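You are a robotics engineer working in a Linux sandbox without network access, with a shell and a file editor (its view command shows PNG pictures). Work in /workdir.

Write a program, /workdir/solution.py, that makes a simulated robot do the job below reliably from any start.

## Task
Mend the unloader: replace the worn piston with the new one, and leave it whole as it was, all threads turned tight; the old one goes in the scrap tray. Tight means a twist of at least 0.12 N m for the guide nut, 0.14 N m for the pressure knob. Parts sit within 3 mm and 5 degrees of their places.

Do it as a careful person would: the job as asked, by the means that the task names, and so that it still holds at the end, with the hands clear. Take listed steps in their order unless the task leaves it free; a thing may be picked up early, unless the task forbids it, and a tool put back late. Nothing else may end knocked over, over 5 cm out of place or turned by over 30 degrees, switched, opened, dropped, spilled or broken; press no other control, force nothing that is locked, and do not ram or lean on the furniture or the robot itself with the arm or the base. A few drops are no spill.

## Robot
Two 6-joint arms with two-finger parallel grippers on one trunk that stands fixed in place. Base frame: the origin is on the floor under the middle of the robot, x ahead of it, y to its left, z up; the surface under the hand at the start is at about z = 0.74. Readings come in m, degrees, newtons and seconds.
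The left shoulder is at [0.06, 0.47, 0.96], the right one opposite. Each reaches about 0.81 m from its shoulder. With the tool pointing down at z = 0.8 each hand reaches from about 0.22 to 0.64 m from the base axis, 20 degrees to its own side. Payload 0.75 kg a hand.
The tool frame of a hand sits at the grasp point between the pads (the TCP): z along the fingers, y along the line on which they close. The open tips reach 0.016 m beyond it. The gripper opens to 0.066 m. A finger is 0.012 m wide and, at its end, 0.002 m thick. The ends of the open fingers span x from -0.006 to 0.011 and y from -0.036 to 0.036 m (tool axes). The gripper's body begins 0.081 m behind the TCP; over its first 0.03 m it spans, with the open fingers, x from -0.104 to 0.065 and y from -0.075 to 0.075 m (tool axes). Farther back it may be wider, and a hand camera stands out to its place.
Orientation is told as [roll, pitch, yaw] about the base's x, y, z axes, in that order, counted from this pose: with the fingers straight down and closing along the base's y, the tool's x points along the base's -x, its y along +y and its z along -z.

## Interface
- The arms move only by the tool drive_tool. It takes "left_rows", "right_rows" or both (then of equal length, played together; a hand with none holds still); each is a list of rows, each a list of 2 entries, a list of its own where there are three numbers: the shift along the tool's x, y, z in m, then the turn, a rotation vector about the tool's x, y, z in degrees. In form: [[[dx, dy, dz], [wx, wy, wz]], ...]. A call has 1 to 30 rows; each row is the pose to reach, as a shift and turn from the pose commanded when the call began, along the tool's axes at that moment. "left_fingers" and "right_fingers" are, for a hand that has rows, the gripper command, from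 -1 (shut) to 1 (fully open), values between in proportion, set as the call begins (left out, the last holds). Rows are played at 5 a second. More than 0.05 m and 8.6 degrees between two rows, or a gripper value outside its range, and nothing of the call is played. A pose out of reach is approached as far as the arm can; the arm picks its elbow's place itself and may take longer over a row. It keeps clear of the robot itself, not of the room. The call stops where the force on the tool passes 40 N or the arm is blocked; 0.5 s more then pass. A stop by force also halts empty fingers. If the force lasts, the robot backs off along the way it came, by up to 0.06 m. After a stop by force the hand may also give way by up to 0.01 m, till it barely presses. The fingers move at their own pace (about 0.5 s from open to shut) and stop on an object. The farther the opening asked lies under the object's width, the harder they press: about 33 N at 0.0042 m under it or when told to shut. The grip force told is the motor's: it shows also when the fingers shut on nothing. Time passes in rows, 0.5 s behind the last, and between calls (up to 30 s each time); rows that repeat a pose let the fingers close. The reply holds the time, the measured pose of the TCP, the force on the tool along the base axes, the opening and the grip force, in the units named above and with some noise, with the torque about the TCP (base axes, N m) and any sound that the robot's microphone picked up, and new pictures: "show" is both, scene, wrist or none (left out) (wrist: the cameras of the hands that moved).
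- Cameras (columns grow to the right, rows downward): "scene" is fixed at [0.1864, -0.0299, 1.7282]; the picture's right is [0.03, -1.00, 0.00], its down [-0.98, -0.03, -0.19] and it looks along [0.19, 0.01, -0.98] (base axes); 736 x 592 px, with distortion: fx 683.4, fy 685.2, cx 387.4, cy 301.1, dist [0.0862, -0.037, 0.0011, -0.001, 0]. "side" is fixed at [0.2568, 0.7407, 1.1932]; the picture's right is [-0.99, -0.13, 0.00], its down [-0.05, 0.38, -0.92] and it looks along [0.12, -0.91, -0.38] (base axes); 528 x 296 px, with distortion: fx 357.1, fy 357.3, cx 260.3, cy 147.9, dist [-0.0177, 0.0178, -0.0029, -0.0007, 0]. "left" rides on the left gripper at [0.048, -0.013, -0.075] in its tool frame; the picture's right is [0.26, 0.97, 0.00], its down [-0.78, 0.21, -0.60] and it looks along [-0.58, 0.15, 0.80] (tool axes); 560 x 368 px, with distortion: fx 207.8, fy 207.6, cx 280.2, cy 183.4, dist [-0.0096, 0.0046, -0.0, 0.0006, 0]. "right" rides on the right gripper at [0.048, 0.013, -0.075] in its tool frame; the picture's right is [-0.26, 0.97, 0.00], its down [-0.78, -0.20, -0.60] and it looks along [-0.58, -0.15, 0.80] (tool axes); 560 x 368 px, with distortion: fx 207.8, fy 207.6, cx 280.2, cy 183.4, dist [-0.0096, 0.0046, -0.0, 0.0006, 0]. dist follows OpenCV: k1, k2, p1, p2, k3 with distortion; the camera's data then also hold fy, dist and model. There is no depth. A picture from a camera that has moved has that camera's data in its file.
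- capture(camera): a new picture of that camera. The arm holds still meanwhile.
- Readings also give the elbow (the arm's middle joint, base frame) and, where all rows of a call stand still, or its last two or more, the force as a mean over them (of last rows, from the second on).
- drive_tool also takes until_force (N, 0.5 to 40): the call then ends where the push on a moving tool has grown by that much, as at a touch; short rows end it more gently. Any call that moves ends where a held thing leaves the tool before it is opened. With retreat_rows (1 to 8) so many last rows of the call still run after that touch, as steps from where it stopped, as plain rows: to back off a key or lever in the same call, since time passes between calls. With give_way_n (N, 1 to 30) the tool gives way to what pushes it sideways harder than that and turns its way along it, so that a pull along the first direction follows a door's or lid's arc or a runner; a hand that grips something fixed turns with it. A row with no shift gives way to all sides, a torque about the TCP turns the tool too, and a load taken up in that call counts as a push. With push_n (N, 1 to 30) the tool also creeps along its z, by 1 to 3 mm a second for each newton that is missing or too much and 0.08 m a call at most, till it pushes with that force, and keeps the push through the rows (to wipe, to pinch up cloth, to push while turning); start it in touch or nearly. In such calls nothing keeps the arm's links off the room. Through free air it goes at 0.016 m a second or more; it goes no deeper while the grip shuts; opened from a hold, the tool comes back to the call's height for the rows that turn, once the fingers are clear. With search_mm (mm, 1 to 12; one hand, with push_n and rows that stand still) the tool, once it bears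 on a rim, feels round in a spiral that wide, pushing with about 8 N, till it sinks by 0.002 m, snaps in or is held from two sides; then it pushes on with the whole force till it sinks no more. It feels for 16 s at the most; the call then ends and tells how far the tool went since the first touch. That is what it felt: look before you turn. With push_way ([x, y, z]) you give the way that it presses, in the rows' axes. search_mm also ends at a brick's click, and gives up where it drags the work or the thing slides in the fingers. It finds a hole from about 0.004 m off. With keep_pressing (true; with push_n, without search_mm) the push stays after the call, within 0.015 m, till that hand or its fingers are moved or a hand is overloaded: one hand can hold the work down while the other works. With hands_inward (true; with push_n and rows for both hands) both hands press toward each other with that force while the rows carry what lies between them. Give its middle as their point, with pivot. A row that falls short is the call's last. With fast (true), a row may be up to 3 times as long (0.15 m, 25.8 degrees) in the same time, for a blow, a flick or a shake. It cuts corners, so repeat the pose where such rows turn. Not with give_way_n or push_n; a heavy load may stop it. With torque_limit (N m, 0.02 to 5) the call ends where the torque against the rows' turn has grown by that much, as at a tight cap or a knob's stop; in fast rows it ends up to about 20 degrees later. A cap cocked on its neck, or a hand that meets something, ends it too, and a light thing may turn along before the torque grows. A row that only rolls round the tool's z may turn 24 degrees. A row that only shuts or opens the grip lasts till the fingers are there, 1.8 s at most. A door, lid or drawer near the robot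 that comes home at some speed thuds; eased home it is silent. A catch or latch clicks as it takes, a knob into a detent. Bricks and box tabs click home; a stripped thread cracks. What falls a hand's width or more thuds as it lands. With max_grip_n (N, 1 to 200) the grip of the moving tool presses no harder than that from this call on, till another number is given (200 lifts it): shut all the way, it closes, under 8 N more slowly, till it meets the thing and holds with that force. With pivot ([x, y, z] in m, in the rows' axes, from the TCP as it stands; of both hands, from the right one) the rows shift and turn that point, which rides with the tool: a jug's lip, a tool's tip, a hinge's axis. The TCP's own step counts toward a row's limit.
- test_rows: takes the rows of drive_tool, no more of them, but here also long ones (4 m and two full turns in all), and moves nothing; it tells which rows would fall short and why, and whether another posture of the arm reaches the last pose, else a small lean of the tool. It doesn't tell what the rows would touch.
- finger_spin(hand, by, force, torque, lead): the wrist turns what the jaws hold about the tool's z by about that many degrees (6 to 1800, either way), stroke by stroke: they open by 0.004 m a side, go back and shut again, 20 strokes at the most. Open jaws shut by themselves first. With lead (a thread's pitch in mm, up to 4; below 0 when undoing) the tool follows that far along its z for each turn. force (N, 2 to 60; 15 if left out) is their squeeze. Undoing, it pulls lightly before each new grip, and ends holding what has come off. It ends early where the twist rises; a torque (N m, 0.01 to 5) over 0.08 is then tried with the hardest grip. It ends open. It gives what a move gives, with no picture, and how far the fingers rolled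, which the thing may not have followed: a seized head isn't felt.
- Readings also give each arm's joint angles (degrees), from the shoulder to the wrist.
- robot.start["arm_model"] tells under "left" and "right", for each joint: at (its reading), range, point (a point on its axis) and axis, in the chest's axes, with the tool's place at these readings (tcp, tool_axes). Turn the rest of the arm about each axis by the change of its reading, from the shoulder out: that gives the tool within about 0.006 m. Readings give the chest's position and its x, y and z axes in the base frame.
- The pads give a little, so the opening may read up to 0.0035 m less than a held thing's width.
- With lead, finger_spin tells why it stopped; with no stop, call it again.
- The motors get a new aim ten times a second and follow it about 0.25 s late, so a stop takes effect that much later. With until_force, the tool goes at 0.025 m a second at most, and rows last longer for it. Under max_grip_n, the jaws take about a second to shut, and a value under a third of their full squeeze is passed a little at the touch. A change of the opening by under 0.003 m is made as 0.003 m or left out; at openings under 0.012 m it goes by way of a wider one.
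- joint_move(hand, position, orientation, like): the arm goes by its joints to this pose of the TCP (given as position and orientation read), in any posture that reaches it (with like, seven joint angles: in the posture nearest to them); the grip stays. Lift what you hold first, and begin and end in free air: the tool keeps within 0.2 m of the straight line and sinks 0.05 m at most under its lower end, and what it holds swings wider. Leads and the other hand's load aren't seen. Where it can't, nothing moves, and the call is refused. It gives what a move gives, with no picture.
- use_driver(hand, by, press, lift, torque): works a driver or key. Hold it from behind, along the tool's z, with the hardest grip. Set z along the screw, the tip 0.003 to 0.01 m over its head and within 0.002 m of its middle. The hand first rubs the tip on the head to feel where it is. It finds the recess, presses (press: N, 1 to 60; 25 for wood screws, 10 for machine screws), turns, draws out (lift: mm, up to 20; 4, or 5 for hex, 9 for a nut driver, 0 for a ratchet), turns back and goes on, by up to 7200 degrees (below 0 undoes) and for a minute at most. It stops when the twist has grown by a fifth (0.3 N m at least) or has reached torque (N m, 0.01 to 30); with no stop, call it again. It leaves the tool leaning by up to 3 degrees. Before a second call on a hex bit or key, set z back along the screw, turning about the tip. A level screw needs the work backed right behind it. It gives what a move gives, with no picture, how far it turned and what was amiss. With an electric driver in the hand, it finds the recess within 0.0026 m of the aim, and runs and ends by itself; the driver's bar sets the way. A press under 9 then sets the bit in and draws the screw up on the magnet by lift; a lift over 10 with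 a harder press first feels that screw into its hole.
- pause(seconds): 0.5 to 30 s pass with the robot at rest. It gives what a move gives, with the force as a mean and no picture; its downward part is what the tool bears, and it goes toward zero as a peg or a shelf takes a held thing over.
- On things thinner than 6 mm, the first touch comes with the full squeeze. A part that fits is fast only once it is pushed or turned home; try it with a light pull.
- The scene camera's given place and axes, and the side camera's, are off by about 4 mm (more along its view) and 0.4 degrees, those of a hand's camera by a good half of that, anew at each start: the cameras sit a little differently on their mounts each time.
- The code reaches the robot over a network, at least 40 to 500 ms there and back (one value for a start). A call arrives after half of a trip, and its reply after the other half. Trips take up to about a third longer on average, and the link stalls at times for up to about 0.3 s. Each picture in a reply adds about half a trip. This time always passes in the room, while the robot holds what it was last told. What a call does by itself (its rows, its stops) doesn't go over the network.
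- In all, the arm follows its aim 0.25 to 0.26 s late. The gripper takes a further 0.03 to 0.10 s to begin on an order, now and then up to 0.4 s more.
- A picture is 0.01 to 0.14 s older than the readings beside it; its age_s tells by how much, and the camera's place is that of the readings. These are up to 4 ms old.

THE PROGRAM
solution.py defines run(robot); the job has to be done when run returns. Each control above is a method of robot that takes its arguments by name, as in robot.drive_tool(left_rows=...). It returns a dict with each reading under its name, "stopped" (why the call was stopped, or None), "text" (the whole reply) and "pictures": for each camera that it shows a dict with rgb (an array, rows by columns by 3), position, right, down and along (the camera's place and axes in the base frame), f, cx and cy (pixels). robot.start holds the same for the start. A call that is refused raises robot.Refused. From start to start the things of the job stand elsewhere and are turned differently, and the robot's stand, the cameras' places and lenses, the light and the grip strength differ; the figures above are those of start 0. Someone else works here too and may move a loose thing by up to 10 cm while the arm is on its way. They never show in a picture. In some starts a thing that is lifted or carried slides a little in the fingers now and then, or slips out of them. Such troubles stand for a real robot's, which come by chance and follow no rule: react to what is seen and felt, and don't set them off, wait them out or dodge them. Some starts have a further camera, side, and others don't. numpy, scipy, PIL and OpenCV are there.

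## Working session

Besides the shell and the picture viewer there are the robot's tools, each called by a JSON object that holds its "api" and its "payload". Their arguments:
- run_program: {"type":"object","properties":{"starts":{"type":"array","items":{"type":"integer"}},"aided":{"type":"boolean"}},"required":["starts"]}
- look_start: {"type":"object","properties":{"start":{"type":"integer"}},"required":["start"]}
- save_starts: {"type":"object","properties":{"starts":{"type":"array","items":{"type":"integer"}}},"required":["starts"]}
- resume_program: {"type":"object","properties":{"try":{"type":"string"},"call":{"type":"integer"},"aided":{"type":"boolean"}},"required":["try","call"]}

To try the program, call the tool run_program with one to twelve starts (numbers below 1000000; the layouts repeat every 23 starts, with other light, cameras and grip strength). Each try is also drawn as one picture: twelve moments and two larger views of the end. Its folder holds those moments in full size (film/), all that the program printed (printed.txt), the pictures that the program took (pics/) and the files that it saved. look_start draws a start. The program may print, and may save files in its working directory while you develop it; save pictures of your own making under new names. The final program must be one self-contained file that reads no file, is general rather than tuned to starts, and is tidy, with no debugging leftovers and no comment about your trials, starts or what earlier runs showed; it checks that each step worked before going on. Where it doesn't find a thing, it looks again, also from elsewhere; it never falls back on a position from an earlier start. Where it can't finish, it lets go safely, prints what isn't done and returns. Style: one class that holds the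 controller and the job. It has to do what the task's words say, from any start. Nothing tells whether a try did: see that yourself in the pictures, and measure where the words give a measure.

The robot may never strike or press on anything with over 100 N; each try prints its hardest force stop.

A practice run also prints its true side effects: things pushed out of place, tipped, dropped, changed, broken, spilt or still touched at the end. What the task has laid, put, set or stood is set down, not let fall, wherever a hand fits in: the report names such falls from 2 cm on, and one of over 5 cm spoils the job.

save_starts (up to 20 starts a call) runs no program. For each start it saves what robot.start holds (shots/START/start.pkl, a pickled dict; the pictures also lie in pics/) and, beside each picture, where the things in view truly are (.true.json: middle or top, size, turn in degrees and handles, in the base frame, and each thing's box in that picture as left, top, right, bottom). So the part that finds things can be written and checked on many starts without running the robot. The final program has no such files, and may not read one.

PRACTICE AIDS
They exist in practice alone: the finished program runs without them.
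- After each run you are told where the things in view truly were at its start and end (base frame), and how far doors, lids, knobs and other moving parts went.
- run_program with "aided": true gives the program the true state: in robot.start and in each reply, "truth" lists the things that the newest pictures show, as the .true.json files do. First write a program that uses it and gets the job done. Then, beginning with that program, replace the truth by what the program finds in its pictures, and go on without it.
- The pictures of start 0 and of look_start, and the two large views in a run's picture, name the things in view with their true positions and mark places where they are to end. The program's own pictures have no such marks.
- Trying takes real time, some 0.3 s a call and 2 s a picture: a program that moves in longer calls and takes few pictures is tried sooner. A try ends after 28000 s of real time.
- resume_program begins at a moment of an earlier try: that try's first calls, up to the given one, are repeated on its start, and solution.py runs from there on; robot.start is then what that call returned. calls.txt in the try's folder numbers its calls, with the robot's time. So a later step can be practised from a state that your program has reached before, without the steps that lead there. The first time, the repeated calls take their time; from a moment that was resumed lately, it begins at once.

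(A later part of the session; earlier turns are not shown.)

{"api": "run_program", "payload": {"starts": [161,162,163,165,167,170,172,173,174,176,178,180], "aided": true}}

```text
start 161: the program ran to its end; ended at 758 s after 397 calls; force stops 0; side effects: none; picture: runs/049_start161/film.png
truly, at the start (base frame, m): new piston middle [0.332, -0.15, 0.772], turned -164.0 degrees; pressure knob middle [0.44, -0.07, 0.825], turned -90.0 degrees; scrap tray top [0.385, 0.146, 0.744], turned -81.0 degrees; scrap tray middle [0.385, 0.146, 0.753], turned -81.0 degrees; piston collar middle [0.38, -0.235, 0.747], turned -90.0 degrees
truly, at the end (base frame, m): new piston middle [0.44, -0.07, 0.812], turned -166.0 degrees; pressure knob middle [0.44, -0.07, 0.825], turned 153.0 degrees; worn piston middle [0.353, 0.105, 0.776], turned -74.0 degrees; scrap tray top [0.385, 0.146, 0.744], turned -81.0 degrees; brush strip middle [0.402, -0.429, 0.758], turned -16.0 degrees; brush strip middle [0.405, -0.467, 0.758], turned -7.0 degrees; brush strip middle [0.41, -0.512, 0.758], turned 0.0 degrees; brush strip middle [0.41, -0.562, 0.758], turned 0.0 degrees; piston collar middle [0.38, -0.235, 0.747], turned -90.0 degrees; scrap tray middle [0.385, 0.146, 0.753], turned -81.0 degrees
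Trouble: the pressure knob slipped out of the fingers.
Trouble: the pressure knob is not where it was.
The spring has to be taken anew.
The unloader is mended.

start 162: the program ran to its end; ended at 1111 s after 485 calls; force stops 3, the hardest at 50 N; side effects: none; picture: runs/049_start162/film.png
truly, at the start (base frame, m): new piston middle [0.401, 0.036, 0.772], turned 138.0 degrees; pressure knob middle [0.44, 0.13, 0.825], turned -90.0 degrees; scrap tray top [0.414, 0.326, 0.744], turned -60.0 degrees; piston collar middle [0.38, -0.035, 0.747], turned -90.0 degrees; brush strip middle [0.41, -0.212, 0.758], turned 0.0 degrees; brush strip middle [0.41, -0.262, 0.758], turned 0.0 degrees; leaflet middle [0.648, 0.09, 0.873], turned -89.0 degrees; scrap tray middle [0.414, 0.326, 0.753], turned -60.0 degrees; brush strip middle [0.41, -0.312, 0.758], turned 0.0 degrees; brush strip middle [0.41, -0.362, 0.758], turned 0.0 degrees
truly, at the end (base frame, m): new piston middle [0.44, 0.13, 0.812], turned 145.0 degrees; valve spring middle [0.439, 0.13, 0.835], turned 154.0 degrees; guide nut middle [0.44, 0.13, 0.811], turned -73.0 degrees; pressure knob middle [0.44, 0.13, 0.825], turned 58.0 degrees; worn piston middle [0.413, 0.326, 0.776], turned -71.0 degrees; scrap tray top [0.414, 0.326, 0.744], turned -60.0 degrees; brush strip middle [0.41, -0.362, 0.758], turned 0.0 degrees; brush strip middle [0.41, -0.312, 0.758], turned 0.0 degrees; scrap tray middle [0.414, 0.326, 0.753], turned -60.0 degrees; brush strip middle [0.41, -0.262, 0.758], turned 0.0 degrees; brush strip middle [0.41, -0.212, 0.758], turned 0.0 degrees
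Trouble: the spring slipped out of the fingers.
Trouble: the hand was stopped (stopped in row 4 (left hand): the force on the tool passed its limit at 40 N (the readings are from after the stop); the commanded pose is now the measured one).
Trouble: the hand was stopped (stopped in row 5 (left hand): the force on the tool passed its limit at 47 N (the readings are from after the stop); the commanded pose is now the measured one).
Trouble: the hand was stopped (stopped in row 4 (left hand): the force on the tool passed its limit at 50 N (the readings are from after the stop); the commanded pose is now the measured one).
Trouble: the guide nut slipped out of the fingers.
Trouble: the fingers did not shut on the guide nut.
The unloader is mended.

start 163: the program ran to its end; ended at 986 s after 537 calls; force stops 0; side effects: none; picture: runs/049_start163/film.png
truly, at the start (base frame, m): new piston middle [0.412, -0.188, 0.772], turned 72.0 degrees; pressure knob middle [0.44, 0.03, 0.825], turned -90.0 degrees; scrap tray top [0.352, 0.171, 0.744], turned -65.0 degrees; piston collar middle [0.38, -0.135, 0.747], turned -90.0 degrees; scrap tray middle [0.352, 0.171, 0.753], turned -65.0 degrees; brush strip middle [0.41, -0.312, 0.758], turned 0.0 degrees; brush strip middle [0.41, -0.362, 0.758], turned 0.0 degrees; leaflet middle [0.628, 0.11, 0.873], turned -84.0 degrees; brush strip middle [0.41, -0.412, 0.758], turned 0.0 degrees; brush strip middle [0.41, -0.462, 0.758], turned 0.0 degrees
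truly, at the end (base frame, m): new piston middle [0.44, 0.03, 0.812], turned 97.0 degrees; guide nut middle [0.44, 0.03, 0.811], turned -81.0 degrees; pressure knob middle [0.44, 0.03, 0.825], turned 114.0 degrees; worn piston middle [0.352, 0.172, 0.776], turned -85.0 degrees; scrap tray top [0.352, 0.171, 0.744], turned -65.0 degrees; brush strip middle [0.41, -0.412, 0.758], turned 0.0 degrees; brush strip middle [0.41, -0.462, 0.758], turned 0.0 degrees; brush strip middle [0.41, -0.362, 0.758], turned 0.0 degrees; brush strip middle [0.41, -0.312, 0.758], turned 0.0 degrees; scrap tray middle [0.352, 0.171, 0.753], turned -65.0 degrees; piston collar middle [0.38, -0.135, 0.747], turned -90.0 degrees
Trouble: the new piston slipped out of the fingers.
Trouble: the new piston is not where it was.
Trouble: the new piston is not where it was.
Trouble: the guide nut slipped out of the fingers.
The unloader is mended.

start 165: the program ran to its end; ended at 748 s after 407 calls; force stops 0; side effects: none; picture: runs/049_start165/film.png
truly, at the start (base frame, m): new piston middle [0.452, -0.162, 0.772], turned 19.0 degrees; pressure knob middle [0.44, -0.02, 0.825], turned -90.0 degrees; scrap tray top [0.362, 0.184, 0.744], turned -53.0 degrees; scrap tray middle [0.362, 0.184, 0.753], turned -53.0 degrees; piston collar middle [0.38, -0.185, 0.747], turned -90.0 degrees; leaflet middle [0.648, -0.061, 0.873], turned -101.0 degrees; brush strip middle [0.41, -0.362, 0.758], turned 0.0 degrees; brush strip middle [0.41, -0.412, 0.758], turned 0.0 degrees
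truly, at the end (base frame, m): new piston middle [0.44, -0.02, 0.812], turned 33.0 degrees; pressure knob middle [0.44, -0.02, 0.825], turned -133.0 degrees; worn piston middle [0.346, 0.148, 0.776], turned -75.0 degrees; scrap tray top [0.362, 0.184, 0.744], turned -53.0 degrees; brush strip middle [0.41, -0.412, 0.758], turned 0.0 degrees; brush strip middle [0.41, -0.462, 0.758], turned 0.0 degrees; brush strip middle [0.41, -0.362, 0.758], turned 0.0 degrees; brush strip middle [0.41, -0.512, 0.758], turned 0.0 degrees; scrap tray middle [0.362, 0.184, 0.753], turned -53.0 degrees; piston collar middle [0.38, -0.185, 0.747], turned -90.0 degrees
Trouble: the guide nut slipped out of the fingers.
The unloader is mended.

start 167: the program ran to its end; ended at 755 s after 363 calls; force stops 7, the hardest at 40 N; side effects: ul spring is still touched; picture: runs/049_start167/film.png
truly, at the start (base frame, m): new piston middle [0.315, 0.009, 0.772], turned 152.0 degrees; pressure knob middle [0.44, -0.02, 0.825], turned -90.0 degrees; scrap tray top [0.421, 0.135, 0.744], turned -66.0 degrees; piston collar middle [0.38, -0.185, 0.747], turned -90.0 degrees; scrap tray middle [0.421, 0.135, 0.753], turned -66.0 degrees; brush strip middle [0.41, -0.362, 0.758], turned 0.0 degrees; brush strip middle [0.41, -0.412, 0.758], turned 0.0 degrees; brush strip middle [0.41, -0.462, 0.758], turned 0.0 degrees; leaflet middle [0.692, -0.026, 0.873], turned -102.0 degrees; brush strip middle [0.41, -0.512, 0.758], turned 0.0 degrees
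truly, at the end (base frame, m): new piston middle [0.44, -0.02, 0.812], turned 140.0 degrees; valve spring middle [0.571, -0.165, 1.096], turned -94.0 degrees; guide nut middle [0.44, -0.02, 0.811], turned -44.0 degrees; pressure knob middle [0.316, -0.071, 0.773], turned 114.0 degrees; worn piston middle [0.398, 0.091, 0.776], turned -79.0 degrees; scrap tray top [0.421, 0.135, 0.744], turned -66.0 degrees; leaflet middle [0.692, -0.026, 0.873], turned -102.0 degrees; piston collar middle [0.371, -0.19, 0.747], turned -93.0 degrees; brush strip middle [0.41, -0.362, 0.758], turned 0.0 degrees; scrap tray middle [0.421, 0.135, 0.753], turned -66.0 degrees
Trouble: the pressure knob slipped out of the fingers.
Trouble: the spring slipped out of the fingers.
Trouble: something is in the way of the spring.
Trouble: the hand was stopped (stopped in row 5 (right hand): the force on the tool passed its limit at 40 N (the readings are from after the stop); the commanded pose is now the measured one).
Trouble: the hand was stopped (stopped in row 3 (right hand): the force on the tool passed its limit at 40 N (the readings are from after the stop); the commanded pose is now the measured one).
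Trouble: the hand was stopped (stopped in row 3 (right hand): the force on the tool passed its limit at 40 N (the readings are from after the stop); the commanded pose is now the measured one).
Trouble: the hand was stopped (stopped in row 4 (right hand): the force on the tool passed its limit at 40 N (the readings are from after the stop); the commanded pose is now the measured one).
Trouble: the hand was stopped (stopped in row 5 (right hand): the force on the tool passed its limit at 40 N (the readings are from after the stop); the commanded pose is now the measured one).
Trouble: the hand was stopped (stopped in row 7 (right hand): the force on the tool passed its limit at 40 N (the readings are from after the stop); the commanded pose is now the measured one).
Stopped: the troubles do not end. Not done: fit the spring, fit the pressure knob, check the result.
The hand is not clear: the hand was stopped (stopped in row 4 (right hand): the force on the tool passed its limit at 40 N (the readings are from after the stop); the commanded pose is now the measured one).

start 170: the program ran to its end; ended at 856 s after 477 calls; force stops 0; side effects: none; picture: runs/049_start170/film.png
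truly, at the start (base frame, m): new piston middle [0.298, -0.027, 0.772], turned 83.0 degrees; pressure knob middle [0.44, -0.07, 0.825], turned -90.0 degrees; scrap tray top [0.365, 0.103, 0.744], turned -87.0 degrees; piston collar middle [0.38, -0.235, 0.747], turned -90.0 degrees; scrap tray middle [0.365, 0.103, 0.753], turned -87.0 degrees; leaflet middle [0.635, -0.19, 0.873], turned -84.0 degrees; brush strip middle [0.41, -0.412, 0.758], turned 0.0 degrees; brush strip middle [0.41, -0.462, 0.758], turned 0.0 degrees
truly, at the end (base frame, m): new piston middle [0.44, -0.07, 0.812], turned 75.0 degrees; pressure knob middle [0.44, -0.07, 0.825], turned 108.0 degrees; worn piston middle [0.363, 0.094, 0.752], turned -28.0 degrees; scrap tray top [0.373, 0.107, 0.744], turned -85.0 degrees; brush strip middle [0.41, -0.462, 0.758], turned 0.0 degrees; brush strip middle [0.41, -0.412, 0.758], turned 0.0 degrees; brush strip middle [0.41, -0.512, 0.758], turned 0.0 degrees; brush strip middle [0.41, -0.562, 0.758], turned 0.0 degrees; piston collar middle [0.38, -0.235, 0.747], turned -90.0 degrees; scrap tray middle [0.373, 0.107, 0.753], turned -85.0 degrees
Trouble: the spring slipped out of the fingers.
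Trouble: the spring is not where it was.
Trouble: the worn piston slipped out of the fingers.
Trouble: the new piston is not where it was.
Trouble: the new piston is not where it was.
Trouble: the new piston is not where it was.
Trouble: the new piston is not where it was.
The unloader is mended.

start 172: the program ran to its end; ended at 1210 s after 563 calls; force stops 1, the hardest at 40 N; side effects: none; picture: runs/049_start172/film.png
truly, at the start (base frame, m): new piston middle [0.289, -0.037, 0.772], turned -178.0 degrees; pressure knob middle [0.44, -0.07, 0.825], turned -90.0 degrees; scrap tray top [0.382, 0.118, 0.744], turned -95.0 degrees; scrap tray middle [0.382, 0.118, 0.753], turned -95.0 degrees; piston collar middle [0.38, -0.235, 0.747], turned -90.0 degrees; leaflet middle [0.701, 0.005, 0.873], turned -92.0 degrees; brush strip middle [0.41, -0.412, 0.758], turned 0.0 degrees; brush strip middle [0.41, -0.462, 0.758], turned 0.0 degrees
truly, at the end (base frame, m): new piston middle [0.44, -0.07, 0.812], turned 166.0 degrees; pressure knob middle [0.44, -0.07, 0.825], turned 119.0 degrees; worn piston middle [0.371, 0.093, 0.776], turned -75.0 degrees; scrap tray top [0.382, 0.118, 0.744], turned -95.0 degrees; brush strip middle [0.41, -0.412, 0.758], turned 0.0 degrees; brush strip middle [0.41, -0.462, 0.758], turned 0.0 degrees; brush strip middle [0.41, -0.512, 0.758], turned 0.0 degrees; brush strip middle [0.41, -0.562, 0.758], turned 0.0 degrees; piston collar middle [0.38, -0.235, 0.747], turned -90.0 degrees; scrap tray middle [0.382, 0.118, 0.753], turned -95.0 degrees
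Trouble: the spring slipped out of the fingers.
Trouble: the fingers did not shut on the spring.
Trouble: the hand was stopped (stopped in row 10 (right hand): the arm was blocked (forearm on something outside); the commanded pose is now the measured one).
Trouble: the spring slipped out of the fingers.
Trouble: the guide nut slipped out of the fingers.
Trouble: the hand was stopped (stopped in row 9 (right hand): the force on the tool passed its limit at 40 N (the readings are from after the stop); the commanded pose is now the measured one).
The pressure knob has to be taken anew.
The unloader is mended.

start 173: the program ran to its end; ended at 344 s after 167 calls; force stops 0; side effects: ul worn was dropped, not set down; picture: runs/049_start173/film.png
truly, at the start (base frame, m): new piston middle [0.309, -0.031, 0.772], turned -116.0 degrees; pressure knob middle [0.44, 0.03, 0.825], turned -90.0 degrees; scrap tray top [0.392, 0.221, 0.744], turned -121.0 degrees; scrap tray middle [0.392, 0.221, 0.753], turned -121.0 degrees; piston collar middle [0.38, -0.135, 0.747], turned -90.0 degrees; brush strip middle [0.41, -0.312, 0.758], turned 0.0 degrees; brush strip middle [0.41, -0.362, 0.758], turned 0.0 degrees
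truly, at the end (base frame, m): new piston middle [0.309, -0.031, 0.772], turned -116.0 degrees; valve spring middle [0.326, 0.036, 0.756], turned -99.0 degrees; guide nut middle [0.327, 0.112, 0.748], turned 36.0 degrees; pressure knob middle [0.543, 0.149, 0.773], turned 135.0 degrees; worn piston middle [0.596, -0.01, 0.748], turned -159.0 degrees; scrap tray top [0.392, 0.221, 0.744], turned -121.0 degrees; brush strip middle [0.41, -0.412, 0.758], turned 0.0 degrees; brush strip middle [0.41, -0.462, 0.758], turned 0.0 degrees; brush strip middle [0.41, -0.362, 0.758], turned 0.0 degrees; brush strip middle [0.41, -0.312, 0.758], turned 0.0 degrees; scrap tray middle [0.392, 0.221, 0.753], turned -121.0 degrees; piston collar middle [0.38, -0.135, 0.747], turned -90.0 degrees
Trouble: the worn piston slipped out of the fingers.
Trouble: the fingers did not shut on the worn piston.
Stopped: there is no way to bring the worn piston to the tray. Not done: scrap the worn piston, fit the new piston, fit the guide nut, fit the spring, fit the pressure knob, check the result.

start 174: the program ran to its end; ended at 649 s after 348 calls; force stops 0; side effects: none; picture: runs/049_start174/film.png
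truly, at the start (base frame, m): new piston middle [0.462, -0.115, 0.772], turned 54.0 degrees; pressure knob middle [0.44, 0.03, 0.825], turned -90.0 degrees; scrap tray top [0.373, 0.205, 0.744], turned -74.0 degrees; piston collar middle [0.38, -0.135, 0.747], turned -90.0 degrees; scrap tray middle [0.373, 0.205, 0.753], turned -74.0 degrees; brush strip middle [0.41, -0.312, 0.758], turned 0.0 degrees; leaflet middle [0.644, -0.078, 0.873], turned -84.0 degrees; brush strip middle [0.41, -0.362, 0.758], turned 0.0 degrees; brush strip middle [0.41, -0.412, 0.758], turned 0.0 degrees; brush strip middle [0.41, -0.462, 0.758], turned 0.0 degrees
truly, at the end (base frame, m): new piston middle [0.44, 0.03, 0.812], turned 79.0 degrees; pressure knob middle [0.44, 0.03, 0.831], turned 122.0 degrees; worn piston middle [0.372, 0.205, 0.776], turned -78.0 degrees; scrap tray top [0.373, 0.205, 0.744], turned -74.0 degrees; brush strip middle [0.41, -0.412, 0.758], turned 0.0 degrees; brush strip middle [0.41, -0.462, 0.758], turned 0.0 degrees; brush strip middle [0.41, -0.362, 0.758], turned 0.0 degrees; brush strip middle [0.41, -0.312, 0.758], turned 0.0 degrees; scrap tray middle [0.373, 0.205, 0.753], turned -74.0 degrees; piston collar middle [0.38, -0.135, 0.747], turned -90.0 degrees
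Trouble: the new piston slipped out of the fingers.
Trouble: the guide nut is not where it was.
Trouble: the hand was stopped (stopped in row 22 (left hand): the arm was blocked (arm near the robot's body); the commanded pose is now the measured one).
Trouble: the pressure knob slipped out of the fingers.
Stopped: there is no way to bring the pressure knob to the valve. Not done: fit the pressure knob, check the result.

start 176: the program ran to its end; ended at 762 s after 413 calls; force stops 0; side effects: none; picture: runs/049_start176/film.png
truly, at the start (base frame, m): new piston middle [0.306, 0.003, 0.772], turned 133.0 degrees; pressure knob middle [0.44, 0.03, 0.825], turned -90.0 degrees; scrap tray top [0.387, 0.199, 0.744], turned -93.0 degrees; piston collar middle [0.38, -0.135, 0.747], turned -90.0 degrees; scrap tray middle [0.387, 0.199, 0.753], turned -93.0 degrees; brush strip middle [0.41, -0.312, 0.758], turned 0.0 degrees; brush strip middle [0.41, -0.362, 0.758], turned 0.0 degrees
truly, at the end (base frame, m): new piston middle [0.44, 0.03, 0.812], turned 147.0 degrees; valve spring middle [0.44, 0.03, 0.835], turned -94.0 degrees; guide nut middle [0.44, 0.03, 0.811], turned 160.0 degrees; pressure knob middle [0.44, 0.03, 0.825], turned 120.0 degrees; worn piston middle [0.391, 0.198, 0.776], turned -80.0 degrees; scrap tray top [0.387, 0.199, 0.744], turned -93.0 degrees; brush strip middle [0.41, -0.412, 0.758], turned 0.0 degrees; brush strip middle [0.41, -0.462, 0.758], turned 0.0 degrees; brush strip middle [0.41, -0.362, 0.758], turned 0.0 degrees; brush strip middle [0.41, -0.312, 0.758], turned 0.0 degrees; scrap tray middle [0.387, 0.199, 0.753], turned -93.0 degrees; piston collar middle [0.38, -0.135, 0.747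], turned -90.0 degrees
Trouble: the spring slipped out of the fingers.
Trouble: the guide nut slipped out of the fingers.
The unloader is mended.

start 178: the program ran to its end; ended at 652 s after 314 calls; force stops 0; side effects: ul spring on the floor; picture: runs/049_start178/film.png
truly, at the start (base frame, m): new piston middle [0.429, -0.144, 0.772], turned 11.0 degrees; pressure knob middle [0.44, -0.07, 0.825], turned -90.0 degrees; scrap tray top [0.391, 0.135, 0.744], turned -87.0 degrees; piston collar middle [0.38, -0.235, 0.747], turned -90.0 degrees; brush strip middle [0.41, -0.412, 0.758], turned 0.0 degrees; scrap tray middle [0.391, 0.135, 0.753], turned -87.0 degrees; brush strip middle [0.41, -0.462, 0.758], turned 0.0 degrees; brush strip middle [0.41, -0.512, 0.758], turned 0.0 degrees; leaflet middle [0.749, -0.132, 0.873], turned -81.0 degrees
truly, at the end (base frame, m): new piston middle [0.429, -0.144, 0.772], turned 11.0 degrees; guide nut middle [0.44, -0.07, 0.811], turned -90.0 degrees; pressure knob middle [0.493, -0.208, 0.773], turned 94.0 degrees; worn piston middle [0.44, -0.07, 0.812], turned -90.0 degrees; scrap tray top [0.391, 0.135, 0.744], turned -87.0 degrees; brush strip middle [0.41, -0.412, 0.758], turned 0.0 degrees; brush strip middle [0.41, -0.462, 0.758], turned 0.0 degrees; brush strip middle [0.41, -0.512, 0.758], turned 0.0 degrees; brush strip middle [0.41, -0.562, 0.758], turned 0.0 degrees; piston collar middle [0.38, -0.235, 0.747], turned -90.0 degrees; scrap tray middle [0.391, 0.135, 0.753], turned -87.0 degrees
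truly, parts that move: door lever turns from 0 (shut) to 40 (open) degrees: -0 at the start, -0 to -0 on the way, -0 at the end; light switch rocker turns from -7 (shut) to 7 (open) degrees: 7 at the start, 7 to 7 on the way, 7 at the end
Trouble: the spring slipped out of the fingers.
Trouble: the spring may have been hidden.
Trouble: the spring is not to be found.
Stopped: the spring is not to be found. Not done: take off the spring, take off the guide nut, scrap the worn piston, fit the new piston, fit the guide nut, fit the spring, fit the pressure knob, check the result.

start 180: the program ran to its end; ended at 733 s after 403 calls; force stops 0; side effects: none; picture: runs/049_start180/film.png
truly, at the start (base frame, m): new piston middle [0.481, -0.195, 0.772], turned -149.0 degrees; pressure knob middle [0.49, -0.07, 0.825], turned -90.0 degrees; scrap tray top [0.474, 0.121, 0.744], turned -81.0 degrees; piston collar middle [0.43, -0.235, 0.747], turned -90.0 degrees; scrap tray middle [0.474, 0.121, 0.753], turned -81.0 degrees; brush strip middle [0.46, -0.412, 0.758], turned 0.0 degrees; brush strip middle [0.46, -0.462, 0.758], turned 0.0 degrees; brush strip middle [0.46, -0.512, 0.758], turned 0.0 degrees; leaflet middle [0.711, -0.065, 0.873], turned -82.0 degrees; brush strip middle [0.46, -0.562, 0.758], turned 0.0 degrees
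truly, at the end (base frame, m): new piston middle [0.49, -0.07, 0.812], turned -139.0 degrees; pressure knob middle [0.49, -0.07, 0.825], turned 60.0 degrees; worn piston middle [0.461, 0.098, 0.776], turned -77.0 degrees; scrap tray top [0.474, 0.121, 0.744], turned -81.0 degrees; brush strip middle [0.46, -0.412, 0.758], turned 0.0 degrees; brush strip middle [0.46, -0.462, 0.758], turned 0.0 degrees; brush strip middle [0.46, -0.512, 0.758], turned 0.0 degrees; brush strip middle [0.46, -0.562, 0.758], turned 0.0 degrees; piston collar middle [0.43, -0.235, 0.747], turned -90.0 degrees
Trouble: the pressure knob slipped out of the fingers.
Trouble: the spring slipped out of the fingers.
The unloader is mended.
```

```bash
cd /workdir && cat > cx.sh <<'E'
#!/bin/bash
# context: run pattern before after [max]
grep -v -E "shut [0-9]|settle \(|hardest at|!! (bring|fit_part|take_off|put|insert|travel|lift|pick|make_room)" runs/$1/dev.txt | grep -B$3 -A$4 -m${5:-1} -E "$2" | sed -E 's/ +/ /g; s/ Mz [-.0-9]+//; s/ Fz [-0-9]+//; s/\(the readings.*//; s/; the commanded.*//' | cut -c1-${6:-185}
E
chmod +x cx.sh; ./cx.sh 049_start162 "## DROP" 2 36; echo; ./cx.sh 049_start167 "## DROP spring" 1 34
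```

```text
[62 151s] lift (2) tcp [ 1.4 -1.1 130.8] tilt [ 0.1 -0.3] yaw -42 j6 2 el 71 open 20.0/13N
[62 151s] pick (7) tcp [ 1.4 -1.1 130.8] tilt [ 0.1 -0.3] yaw -42 j6 2 el 71 open 20.0/13N
[64 157s] ## DROP spring foot [-64.9 -48.5 88.1]
[67 164s] travel (1) tcp [-165.8 292. 309.3] tilt [ 0.3 -0.8] yaw 0 j6 -11 el 118 open 0.0/26N
[68 164s] survey tray [-25.6 196.8] true [-26. 196.] ya pres[-125. -1.] yaw 106.0 tilt 0 z [ 0. 66.]; spri[ -61. -118.] yaw 117.0 tilt 180 z [ 0. 32.]; new [-39. -94.] yaw 138.0 tilt 0 
[69 171s] travel (1) tcp [-77.8 -87.5 96. ] tilt [-0.2 0.9] yaw -55 j6 1 el 68 open 65.9/0N
[70 171s] examine (2) = True est [ -61. -118.3 0. ] yaw 0 tilt 0.0 true [ -61. -118.] yaw 117.0 tilt 180 z [ 0. 32.]
[70 171s] search (2) est [ -61. -118.3 0. ] yaw 0 tilt 0.0 true [ -61. -118.] yaw 117.0 tilt 180 z [ 0. 32.]
[70 171s] > take_off spring real 247
[70 171s] > bring spring table real 247
[70 171s] plan (0) = left lean 30>30 yaw -135 table [322. 216. 740.] tcp [-77.8 -87.5 96. ] tilt [-0.2 0.9] yaw -55 j6 1 el 68 open 65.9/0N
[72 179s] travel (2) tcp [ -60.6 -114.9 60.6] tilt [-20.4 -20. ] yaw -135 j6 104 el 60 open 35.9/0N
[73 179s] locate (1) est [ -53.9 -110.5 10.6] yaw -132 tilt 90.6 true [ -61. -118.] yaw 117.0 tilt 180 z [ 0. 32.]
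[73 179s] plan (0) = left lean 32>10 yaw 48 table [288.5 198.7 750.2] tcp [ -60.6 -114.9 60.6] tilt [-20.4 -20. ] yaw -135 j6 104 el 60 open 35.9/0N
[77 197s] travel (4) tcp [ -60.5 -111.2 58.8] tilt [ 27.8 -11.4] yaw 48 j6 -140 el 90 open 35.9/0N
[78 197s] locate (1) est [ -64.2 -118.2 0.2] yaw 0 tilt 0.0 true [ -61. -118.] yaw 117.0 tilt 180 z [ 0. 32.]
[78 197s] plan (0) = left lean 30>30 yaw -135 table [322. 216. 740.] tcp [ -60.5 -111.2 58.8] tilt [ 27.8 -11.4] yaw 48 j6 -140 el 90 open 35.9/0N
[82 212s] travel (4) tcp [ -60.5 -115.3 60. ] tilt [-20.5 -20. ] yaw -136 j6 104 el 60 open 35.9/0N
[83 212s] locate (1) est [ -53.9 -110.7 10.7] yaw -132 tilt 90.6 true [ -61. -118.] yaw 117.0 tilt 180 z [ 0. 32.]
[83 212s] plan (0) = left lean 32>10 yaw 48 table [288.5 198.7 750.2] tcp [ -60.5 -115.3 60. ] tilt [-20.5 -20. ] yaw -136 j6 104 el 60 open 35.9/0N
[87 228s] travel (4) tcp [ -60.9 -112.7 56.4] tilt [ 27.5 -11.6] yaw 48 j6 -140 el 89 open 35.9/0N
[88 228s] locate (1) est [ -64.3 -118.3 0.3] yaw 0 tilt 0.0 true [ -61. -118.] yaw 117.0 tilt 180 z [ 0. 32.]
[88 228s] plan (0) = left lean 30>30 yaw -135 table [322. 216. 740.] tcp [ -60.9 -112.7 56.4] tilt [ 27.5 -11.6] yaw 48 j6 -140 el 89 open 35.9/0N
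[92 242s] travel (4) tcp [ -60.8 -115.6 60.9] tilt [-20.2 -20.3] yaw -135 j6 104 el 61 open 35.9/0N
[93 242s] locate (1) est [ -75. -134.5 10.6] yaw 50 tilt 88.1 true [ -61. -118.] yaw 117.0 tilt 180 z [ 0. 32.]
[93 242s] plan (0) = left lean 30>30 yaw -132 table [288.5 198.7 750.2] tcp [ -60.8 -115.6 60.9] tilt [-20.2 -20.3] yaw -135 j6 104 el 61 open 35.9/0N
[94 246s] travel (1) tcp [ -60.6 -118.4 17.1] tilt [-19.1 -21.3] yaw -132 j6 104 el 62 open 35.4/0N
[96 248s] check_hold (1) = fit n6 0.24 x[-0.2 0.1 0. -0. 0. 0. ] est [ -75. -134.5 10.6] yaw -132 tilt 88.1 true [ -60. -119.] yaw 117.0 tilt 180 z [ 0. 32.]
[98 252s] check_hold (1) = fit n28 0.68 x[ 2. -0.5 3.8 0. -0.3 0. ] est [ -76.6 -133.2 42.3] yaw -132 tilt 88.5 true [ -62. -118.] yaw 117.0 tilt 179 z [27. 60.]
[98 252s] lift (2) tcp [ -62. -117.6 44.6] tilt [-19.5 -21.2] yaw -132 j6 103 el 62 open 20.3/13N
[98 252s] pick (5) tcp [ -62. -117.6 44.6] tilt [-19.5 -21.2] yaw -132 j6 103 el 62 open 20.3/13N
[101 261s] travel (3) tcp [-156.3 90.9 58.2] tilt [ 0.8 -30.2] yaw -88 j6 126 el 139 open 20.3/12N
[102 261s] check_hold (1) = fit n27 0.55 x[ 0.1 -0.2 0.2 0. -0.1 0. ] est [-156.4 69.7 56.6] yaw -88 tilt 90.2 true [-156. 90.] yaw 161.0 tilt 178 z [40. 73.]
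[105 266s] >> drive_tool stopped in row 4 (left hand): the force on the tool passed its limit at 40 N 
[105 268s] !! sink LookupError('the hand was stopped (stopped in row 4 (left hand): the force on the tool passed its limit at 40 N 
[107 271s] check_hold (1) = fit n31 0.63 x[ 0.1 0.3 -0.4 -0. 0.1 0. ] est [-152.4 66.3 39.9] yaw -88 tilt 91.3 true [-152. 86.] yaw 163.0 tilt 179 z [23. 56.]
[107 271s] lift (2) tcp [-152.8 88. 41. ] tilt [ 1.7 -31.1] yaw -88 j6 138 el 139 open 20.3/13N
[107 271s] > bring spring table real 397
[107 271s] plan (0) = left lean 30>30 yaw -132 table [288.5 198.7 750.2] tcp [-152.8 88. 41. ] tilt [ 1.7 -31.1] yaw -88 j6 138 el 139 open 20.3/13N

[239 447s] pick (5) tcp [ 26.2 -195.5 48.9] tilt [8.5 5.4] yaw 32 j6 2 el 97 open 20.1/14N
[241 453s] ## DROP spring foot [ 11.1 -43.6 116.5]
[242 453s] >> drive_tool heard: thud
[244 460s] travel (1) tcp [-162.9 -402.1 308.9] tilt [0.5 1. ] yaw 0 j6 14 el 118 open 0.0/23N
[245 460s] survey tray [-19.6 155.1] true [-19. 155.] ya pres[-124. -51.] yaw 114.0 tilt 0 z [ 0. 66.]; spri[ -31. -161.] yaw -168.0 tilt 90 z [-3. 24.]; worn[-42. 111.] yaw -79.0 tilt 
[246 465s] travel (1) tcp [ -57.1 -181.2 96.7] tilt [-0.3 -0.6] yaw 40 j6 2 el 101 open 66.0/0N
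[247 465s] examine (2) = True est [ -26.4 -177.2 8.3] yaw 103 tilt 90.7 true [ -31. -161.] yaw -168.0 tilt 90 z [-3. 24.]
[247 465s] search (2) est [ -26.4 -177.2 8.3] yaw 103 tilt 90.7 true [ -31. -161.] yaw -168.0 tilt 90 z [-3. 24.]
[247 465s] > fit_part spring real 690
[247 465s] > bring spring valve real 690
[247 465s] plan (0) = right lean 30>0 yaw 103 table [ 474.9 -132.4 750.2] tcp [ -57.1 -181.2 96.7] tilt [-0.3 -0.6] yaw 40 j6 2 el 101 open 66.0/0N
[250 473s] travel (3) tcp [ -26.8 -159.6 57.8] tilt [-28.1 -6.4] yaw 103 j6 -68 el 62 open 29.0/0N
[251 473s] locate (1) est [ -36. -143.7 7.5] yaw -82 tilt 94.5 true [ -31. -161.] yaw -168.0 tilt 90 z [-3. 24.]
[251 473s] plan (0) = right lean 30>0 yaw -77 table [ 474.9 -132.4 750.2] tcp [ -26.8 -159.6 57.8] tilt [-28.1 -6.4] yaw 103 j6 -68 el 62 open 29.0/0N
[252 481s] travel (1) tcp [ -30.1 -160.8 56.2] tilt [-27.9 -5.7] yaw -77 j6 111 el 64 open 29.0/0N
[253 483s] travel (1) tcp [ -27. -159.3 22.3] tilt [-27.8 -5.6] yaw -77 j6 110 el 63 open 29.0/0N
[259 490s] check_hold (1) = fit n43 0.75 x[-4.8 -0.4 0.2 -0. -0. 0. ] est [ -37.5 -144.7 14. ] yaw -77 tilt 94.3 true [ -35. -162.] yaw -168.0 tilt 88 z [-2. 24.]
[261 493s] check_hold (1) = fit n44 0.79 x[0.1 0.1 0.2 0. 0. 0. ] est [ -40.3 -146.4 37.1] yaw -77 tilt 94.1 true [ -37. -163.] yaw -168.0 tilt 88 z [22. 48.]
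[263 495s] check_hold (1) = fit n40 0.73 x[ 0. -0.1 -0. 0. -0. -0. ] est [ -38.9 -145.3 41.5] yaw -77 tilt 94.2 true [ -35. -162.] yaw -168.0 tilt 88 z [25. 52.]
[263 495s] lift (4) tcp [ -30.3 -161.7 48.9] tilt [-28.2 -6. ] yaw -77 j6 111 el 64 open 20.1/14N
[263 495s] pick (12) tcp [ -30.3 -161.7 48.9] tilt [-28.2 -6. ] yaw -77 j6 111 el 64 open 20.1/14N
[266 502s] travel (3) tcp [ 40.9 -127.3 68.8] tilt [ 2.1 -3.9] yaw -62 j6 105 el 68 open 20.1/14N
[267 502s] check_hold (1) = fit n43 0.77 x[-0.4 0.2 -0.4 -0. -0.2 -0. ] est [ 32.6 -112. 58.9] yaw -62 tilt 90.0 true [ 43. -127.] yaw -149.0 tilt 93 z [40. 71.]
[270 508s] sink (2) = 0.0029 tcp [ 43.1 -127.2 23. ] tilt [ 2.7 -3.5] yaw -62 j6 105 el 69 open 20.1/14N
[271 509s] put (8) tcp [ 42.7 -127.9 21.3] tilt [ 2.5 -3.6] yaw -63 j6 105 el 69 open 30.0/0N
[271 509s] plan (0) = right lean 42>48 yaw -62 table [ 482. -146. 740.] tcp [ 42.7 -127.9 21.3] tilt [ 2.5 -3.6] yaw -63 j6 105 el 69 open 30.0/0N
[274 517s] travel (3) tcp [ 45.5 -132.5 50.2] tilt [-17.9 34.1] yaw -62 j6 64 el 72 open 35.0/0N
[275 517s] locate (1) est [ 50.2 -143.8 8.3] yaw 117 tilt 91.1 true [ 45. -127.] yaw -152.0 tilt 90 z [-5. 25.]
[275 517s] plan (0) = right lean 0>0 yaw 118 table [ 474.9 -132.4 750.2] tcp [ 45.5 -132.5 50.2] tilt [-17.9 34.1] yaw -62 j6 64 el 72 open 35.0/0N
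[279 530s] travel (4) tcp [ 42.7 -126.9 52.6] tilt [0.2 0.2] yaw 118 j6 -79 el 69 open 35.0/0N
[280 530s] locate (1) est [ 52.1 -140.3 6.3] yaw 121 tilt 84.4 true [ 45. -127.] yaw -152.0 tilt 90 z [-5. 25.]
[280 530s] plan (0) = right lean 0>0 yaw 118 table [ 474.9 -132.4 750.2] tcp [ 42.7 -126.9 52.6] tilt [0.2 0.2] yaw 118 j6 -79 el 69 open 35.0/0N
[281 532s] travel (1) tcp [ 45.1 -123.5 16.2] tilt [0.2 0.1] yaw 118 j6 -79 el 68 open 35.0/0N
[286 538s] check_hold (1) = fit n42 0.78 x[ 0.5 -1.4 -0.3 0. 0. -0. ] est [ 53.2 -140. 5.8] yaw 118 tilt 84.4 true [ 46. -127.] yaw -152.0 tilt 90 z [-5. 25.]
[288 541s] check_hold (1) = fit n44 0.80 x[-0.6 0.1 -0.3 -0. -0.1 -0. ] est [ 52.8 -141.1 38.8] yaw 118 tilt 84.4 true [ 45. -127.] yaw -152.0 tilt 90 z [28. 58.]
[288 541s] lift (2) tcp [ 42.6 -124.7 49.6] tilt [-0.3 -0.4] yaw 118 j6 -79 el 68 open 19.8/13N
```

```bash
cd /workdir && ./cx.sh 049_start167 "^\[288 .*pick" 0 40 1 170 | grep -v "lift (" | head -36; echo; ./cx.sh 049_start172 "forearm" 6 2 1;  ./cx.sh 049_start172 "passed its limit" 8 1 1; echo;  ./cx.sh 049_start174 "near the robot" 5 1 1; ./cx.sh 049_start174 "knob slipped" 7 12 1
```

```text
[288 541s] pick (8) tcp [ 42.6 -124.7 49.6] tilt [-0.3 -0.4] yaw 118 j6 -79 el 68 open 19.8/13N
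[289 549s] travel (1) tcp [ 41.3 -131. 64. ] tilt [-2.8 5. ] yaw -154 j6 -172 el 71 open 19.8/14N
[290 549s] check_hold (1) = fit n42 0.76 x[ 0.1 0. -0.2 0. 0. 0. ] est [ 57.7 -120.4 53.1] yaw -154 tilt 83.9 true [ 46. -127.] yaw -65.0 tilt 90 z [43. 72.]
[292 558s] sink (1) = -0.0006 tcp [ 42.9 -130.8 18.6] tilt [-2.4 4.9] yaw -155 j6 -172 el 71 open 19.8/13N
[293 559s] put (5) tcp [ 43. -130.7 18.7] tilt [-2.4 4.9] yaw -155 j6 -172 el 71 open 35.0/0N
[293 559s] plan (0) = right lean 0>0 yaw -62 table [ 474.9 -132.4 750.2] tcp [ 43. -130.7 18.7] tilt [-2.4 4.9] yaw -155 j6 -172 el 71 open 35.0/0N
[297 574s] travel (4) tcp [ 67.1 -136.1 50.3] tilt [-0.2 0.2] yaw -62 j6 99 el 63 open 35.0/0N
[298 574s] locate (1) est [ 56.8 -139.4 7.8] yaw 117 tilt 92.5 true [ 45. -120.] yaw -65.0 tilt 90 z [-3. 23.]
[298 574s] plan (0) = right lean 0>0 yaw 118 table [ 474.9 -132.4 750.2] tcp [ 67.1 -136.1 50.3] tilt [-0.2 0.2] yaw -62 j6 99 el 63 open 35.0/0N
[302 587s] travel (4) tcp [ 49.7 -122.8 50.2] tilt [0.2 0.2] yaw 118 j6 -79 el 66 open 35.0/0N
[303 587s] locate (1) est [ 31.3 -125.8 8.8] yaw 25 tilt 87.1 true [ 45. -120.] yaw -65.0 tilt 90 z [-3. 23.]
[303 587s] plan (0) = right lean 0>0 yaw 23 table [ 474.9 -132.4 750.2] tcp [ 49.7 -122.8 50.2] tilt [0.2 0.2] yaw 118 j6 -79 el 66 open 35.0/0N
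[304 592s] travel (1) tcp [ 47.7 -118.7 48.9] tilt [-0.2 -0.3] yaw 23 j6 16 el 65 open 35.0/0N
[305 594s] travel (1) tcp [ 47.7 -117.9 17.2] tilt [-0.2 -0. ] yaw 23 j6 16 el 65 open 35.0/0N
[307 596s] check_hold (1) = fit n31 0.56 x[ 1.3 -0.8 -0.1 0. 0. 0. ] est [ 31.2 -125.7 7.5] yaw 23 tilt 87.1 true [ 44. -118.] yaw -68.0 tilt 90 z [-2. 23.]
[309 598s] check_hold (1) = fit n29 0.53 x[-0. -0.2 0.1 0. -0. 0. ] est [ 31.3 -125.4 39.2] yaw 23 tilt 86.9 true [ 44. -118.] yaw -68.0 tilt 90 z [30. 55.]
[309 598s] pick (6) tcp [ 47.9 -117.2 49.1] tilt [-0. 0.2] yaw 23 j6 16 el 65 open 20.1/13N
[312 607s] travel (3) tcp [ 43.3 -129.8 65.4] tilt [-1.4 2.6] yaw -62 j6 98 el 70 open 20.1/13N
[313 607s] check_hold (1) = fit n52 0.84 x[-4.6 0.5 -2.2 -0. -0. -0. ] est [ 32.1 -109.5 61.2] yaw -62 tilt 89.9 true [ 42. -124.] yaw -153.0 tilt 87 z [46. 72.]
[316 614s] sink (2) = 0.0024 tcp [ 46. -131.8 16.8] tilt [-0.7 3.3] yaw -62 j6 98 el 71 open 19.8/13N
[317 615s] put (8) tcp [ 45.8 -131.9 16.4] tilt [-0.8 3.3] yaw -62 j6 98 el 71 open 35.0/0N
[317 615s] plan (0) = right lean 42>48 yaw -62 table [ 482. -146. 740.] tcp [ 45.8 -131.9 16.4] tilt [-0.8 3.3] yaw -62 j6 98 el 71 open 35.0/0N
[320 622s] travel (3) tcp [ 45.9 -131.9 50.2] tilt [-17.7 34.1] yaw -62 j6 64 el 72 open 35.0/0N
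[321 622s] locate (1) est [ 39.7 -111.5 9. ] yaw -63 tilt 90.6 true [ 49. -124.] yaw -153.0 tilt 90 z [-2. 23.]
[321 622s] plan (0) = right lean 0>0 yaw -63 table [ 474.9 -132.4 750.2] tcp [ 45.9 -131.9 50.2] tilt [-17.7 34.1] yaw -62 j6 64 el 72 open 35.0/0N
[324 630s] travel (3) tcp [ 49.2 -127.3 51.5] tilt [0.1 0.1] yaw -63 j6 101 el 67 open 35.0/0N
[325 630s] locate (1) est [ 54.4 -138.7 11.6] yaw 119 tilt 86.2 true [ 49. -124.] yaw -153.0 tilt 90 z [-2. 23.]
[325 630s] plan (0) = right lean 0>0 yaw 117 table [ 474.9 -132.4 750.2] tcp [ 49.2 -127.3 51.5] tilt [0.1 0.1] yaw -63 j6 101 el 67 open 35.0/0N
[326 638s] travel (1) tcp [ 44.8 -122.9 49.6] tilt [ 0.3 -0.2] yaw -133 j6 172 el 67 open 35.0/0N
[327 642s] travel (1) tcp [ 48.4 -122.3 21.7] tilt [0.5 0.3] yaw -133 j6 172 el 67 open 35.0/0N
[335 673s] check_hold (1) = fit n4 0.10 x[-0.2 0.4 -0. -0. -0. 0. ] est [ 54.4 -138.7 11.6] yaw 119 tilt 86.2 true [ 39. -132.] yaw 146.0 tilt 90 z [-5. 25.]
[337 676s] check_hold (1) = fit n4 0.10 x[-0. 0.1 -0. -0. -0. 0. ] est [ 54. -138.5 37.7] yaw 120 tilt 86.2 true [ 39. -132.] yaw 146.0 tilt 90 z [21. 51.]
[339 679s] check_hold (1) = fit n4 0.10 x[ 0. -0.1 -0. 0. 0. -0. ] est [ 53.4 -139.1 63.5] yaw 119 tilt 86.3 true [ 38. -133.] yaw 146.0 tilt 90 z [47. 77.]
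[339 679s] pick (14) tcp [ 45.8 -122.3 73. ] tilt [0.2 0.1] yaw -133 j6 172 el 66 open 20.5/13N
[345 714s] travel (6) tcp [155.2 -95.1 354.3] tilt [-12.7 55.1] yaw -47 j6 174 el 13 open 20.5/14N
[346 714s] check_hold (1) = fit n9 0.21 x[-0.1 -0.1 -0. 0. -0. -0. ] est [150. -83.7 337.8] yaw 134 tilt 13.5 true [133. -90.] yaw -96.0 tilt 66 z [329. 369.]

[132 312s] travel (1) tcp [-159.7 -83.9 17.8] tilt [ 0.2 -0.3] yaw -122 j6 172 el 112 open 35.0/0N
[140 354s] check_hold (1) = fit n26 0.53 x[ 0. -0.6 0. 0. 0. -0. ] est [-170.4 -98.6 11.9] yaw -122 tilt 96.8 true [-160. -87.] yaw -33.0 tilt 90 z [-2. 23.]
[142 357s] check_hold (1) = fit n43 0.91 x[ 0.2 -0.3 -0.4 0. 0. -0. ] est [-172.8 -102.4 38.6] yaw -122 tilt 97.2 true [-161. -89.] yaw -33.0 tilt 90 z [27. 53.]
[144 359s] check_hold (1) = fit n41 0.87 x[-0.1 -0.3 -0.1 0. -0. 0. ] est [-173.2 -101.8 41.3] yaw -122 tilt 97.2 true [-161. -88.] yaw -33.0 tilt 90 z [30. 56.]
[144 359s] lift (4) tcp [-160.9 -84.4 50.1] tilt [ 0.1 -0.4] yaw -122 j6 172 el 112 open 19.8/12N
[144 359s] pick (14) tcp [-160.9 -84.4 50.1] tilt [ 0.1 -0.4] yaw -122 j6 172 el 112 open 19.8/12N
[147 366s] >> drive_tool the right forearm leant on something, up to 31 N | stopped in row 10 (right hand): the arm was blocked (forearm on something outside)
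[148 369s] check_hold (1) = fit n43 0.91 x[ 0.6 0. 0.1 -0. 0.2 0. ] est [ 13.5 -195.7 168.6] yaw -21 tilt 131.2 true [ 27. -196.] yaw 58.0 tilt 137 z [134. 177.]
[148 369s] lift (1) tcp [ 22.7 -192.6 148.1] tilt [ 37.3 -24.3] yaw -21 j6 169 el 96 open 19.8/13N
[253 592s] plan (0) = right lean 30>0 yaw -107 table [ 324. -162.5 753.8] tcp [-227.3 -87.5 97.6] tilt [ 0.2 -0.9] yaw 65 j6 -7 el 119 open 65.9/0N
[257 605s] travel (4) tcp [-212.2 -42.8 65.5] tilt [-27.4 8.2] yaw -106 j6 133 el 103 open 43.0/0N
[258 605s] locate (1) est [-223.7 -57.8 11. ] yaw 75 tilt 90.8 true [-218. -51.] yaw 120.0 tilt 90 z [ 0. 24.]
[258 605s] plan (0) = right lean 30>30 yaw 165 table [329.8 -69.8 753.8] tcp [-212.2 -42.8 65.5] tilt [-27.4 8.2] yaw -106 j6 133 el 103 open 43.0/0N
[259 611s] travel (1) tcp [-218.2 -50.5 54.2] tilt [-27.6 7.2] yaw -150 j6 172 el 104 open 32.0/0N
[260 611s] locate (1) est [-224.4 -57.5 10.2] yaw 76 tilt 90.8 true [-218. -51.] yaw 120.0 tilt 90 z [ 0. 24.]
[260 611s] plan (0) = right lean 30>30 yaw 166 table [329.8 -69.8 753.8] tcp [-218.2 -50.5 54.2] tilt [-27.6 7.2] yaw -150 j6 172 el 104 open 32.0/0N
[261 615s] travel (1) tcp [-218.8 -50.1 23.6] tilt [-27.9 6.9] yaw -153 j6 172 el 104 open 31.8/0N
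[266 628s] >> drive_tool stopped in row 9 (right hand): the force on the tool passed its limit at 40 N 
[266 630s] !! settle LookupError('the hand was stopped (stopped in row 9 (right hand): the force on the tool passed its limit at 40 N 

[212 398s] plan (0) = left lean 0>0 yaw -66 valve [441.2 33. 805. ] tcp [ 0.4 1.1 84.9] tilt [ 6.3 -7.5] yaw -49 j6 -1 el 64 open 25.1/0N
[215 406s] travel (3) tcp [-146.3 -101.6 44.7] tilt [0.1 0.3] yaw -67 j6 -1 el 39 open 42.1/0N
[216 406s] !! locate LookupError('the guide nut is not where it was') tcp [-146.3 -101.6 44.7] tilt [0.1 0.3] yaw -67 j6 -1 el 39 open 42.1/0N
[218 415s] travel (2) tcp [-162.1 389.3 307.8] tilt [ 0.1 -1.5] yaw -0 j6 -13 el 120 open 42.1/0N
[219 415s] survey tray [-66.7 175.1] true [-67. 175.] ya pres[-124. -21.] yaw 103.0 tilt 0 z [ 0. 66.]; spri[ 89. 158.] yaw -74.0 tilt 0 z [ 0. 32.]; guid[-206. -119.] yaw 8.0 tilt 0 z 
[220 415s] >> drive_tool stopped in row 22 (left hand): the arm was blocked (arm near the robot's body)
[220 420s] !! examine LookupError("the hand was stopped (stopped in row 22 (left hand): the arm was blocked (arm near the robot's body)
```

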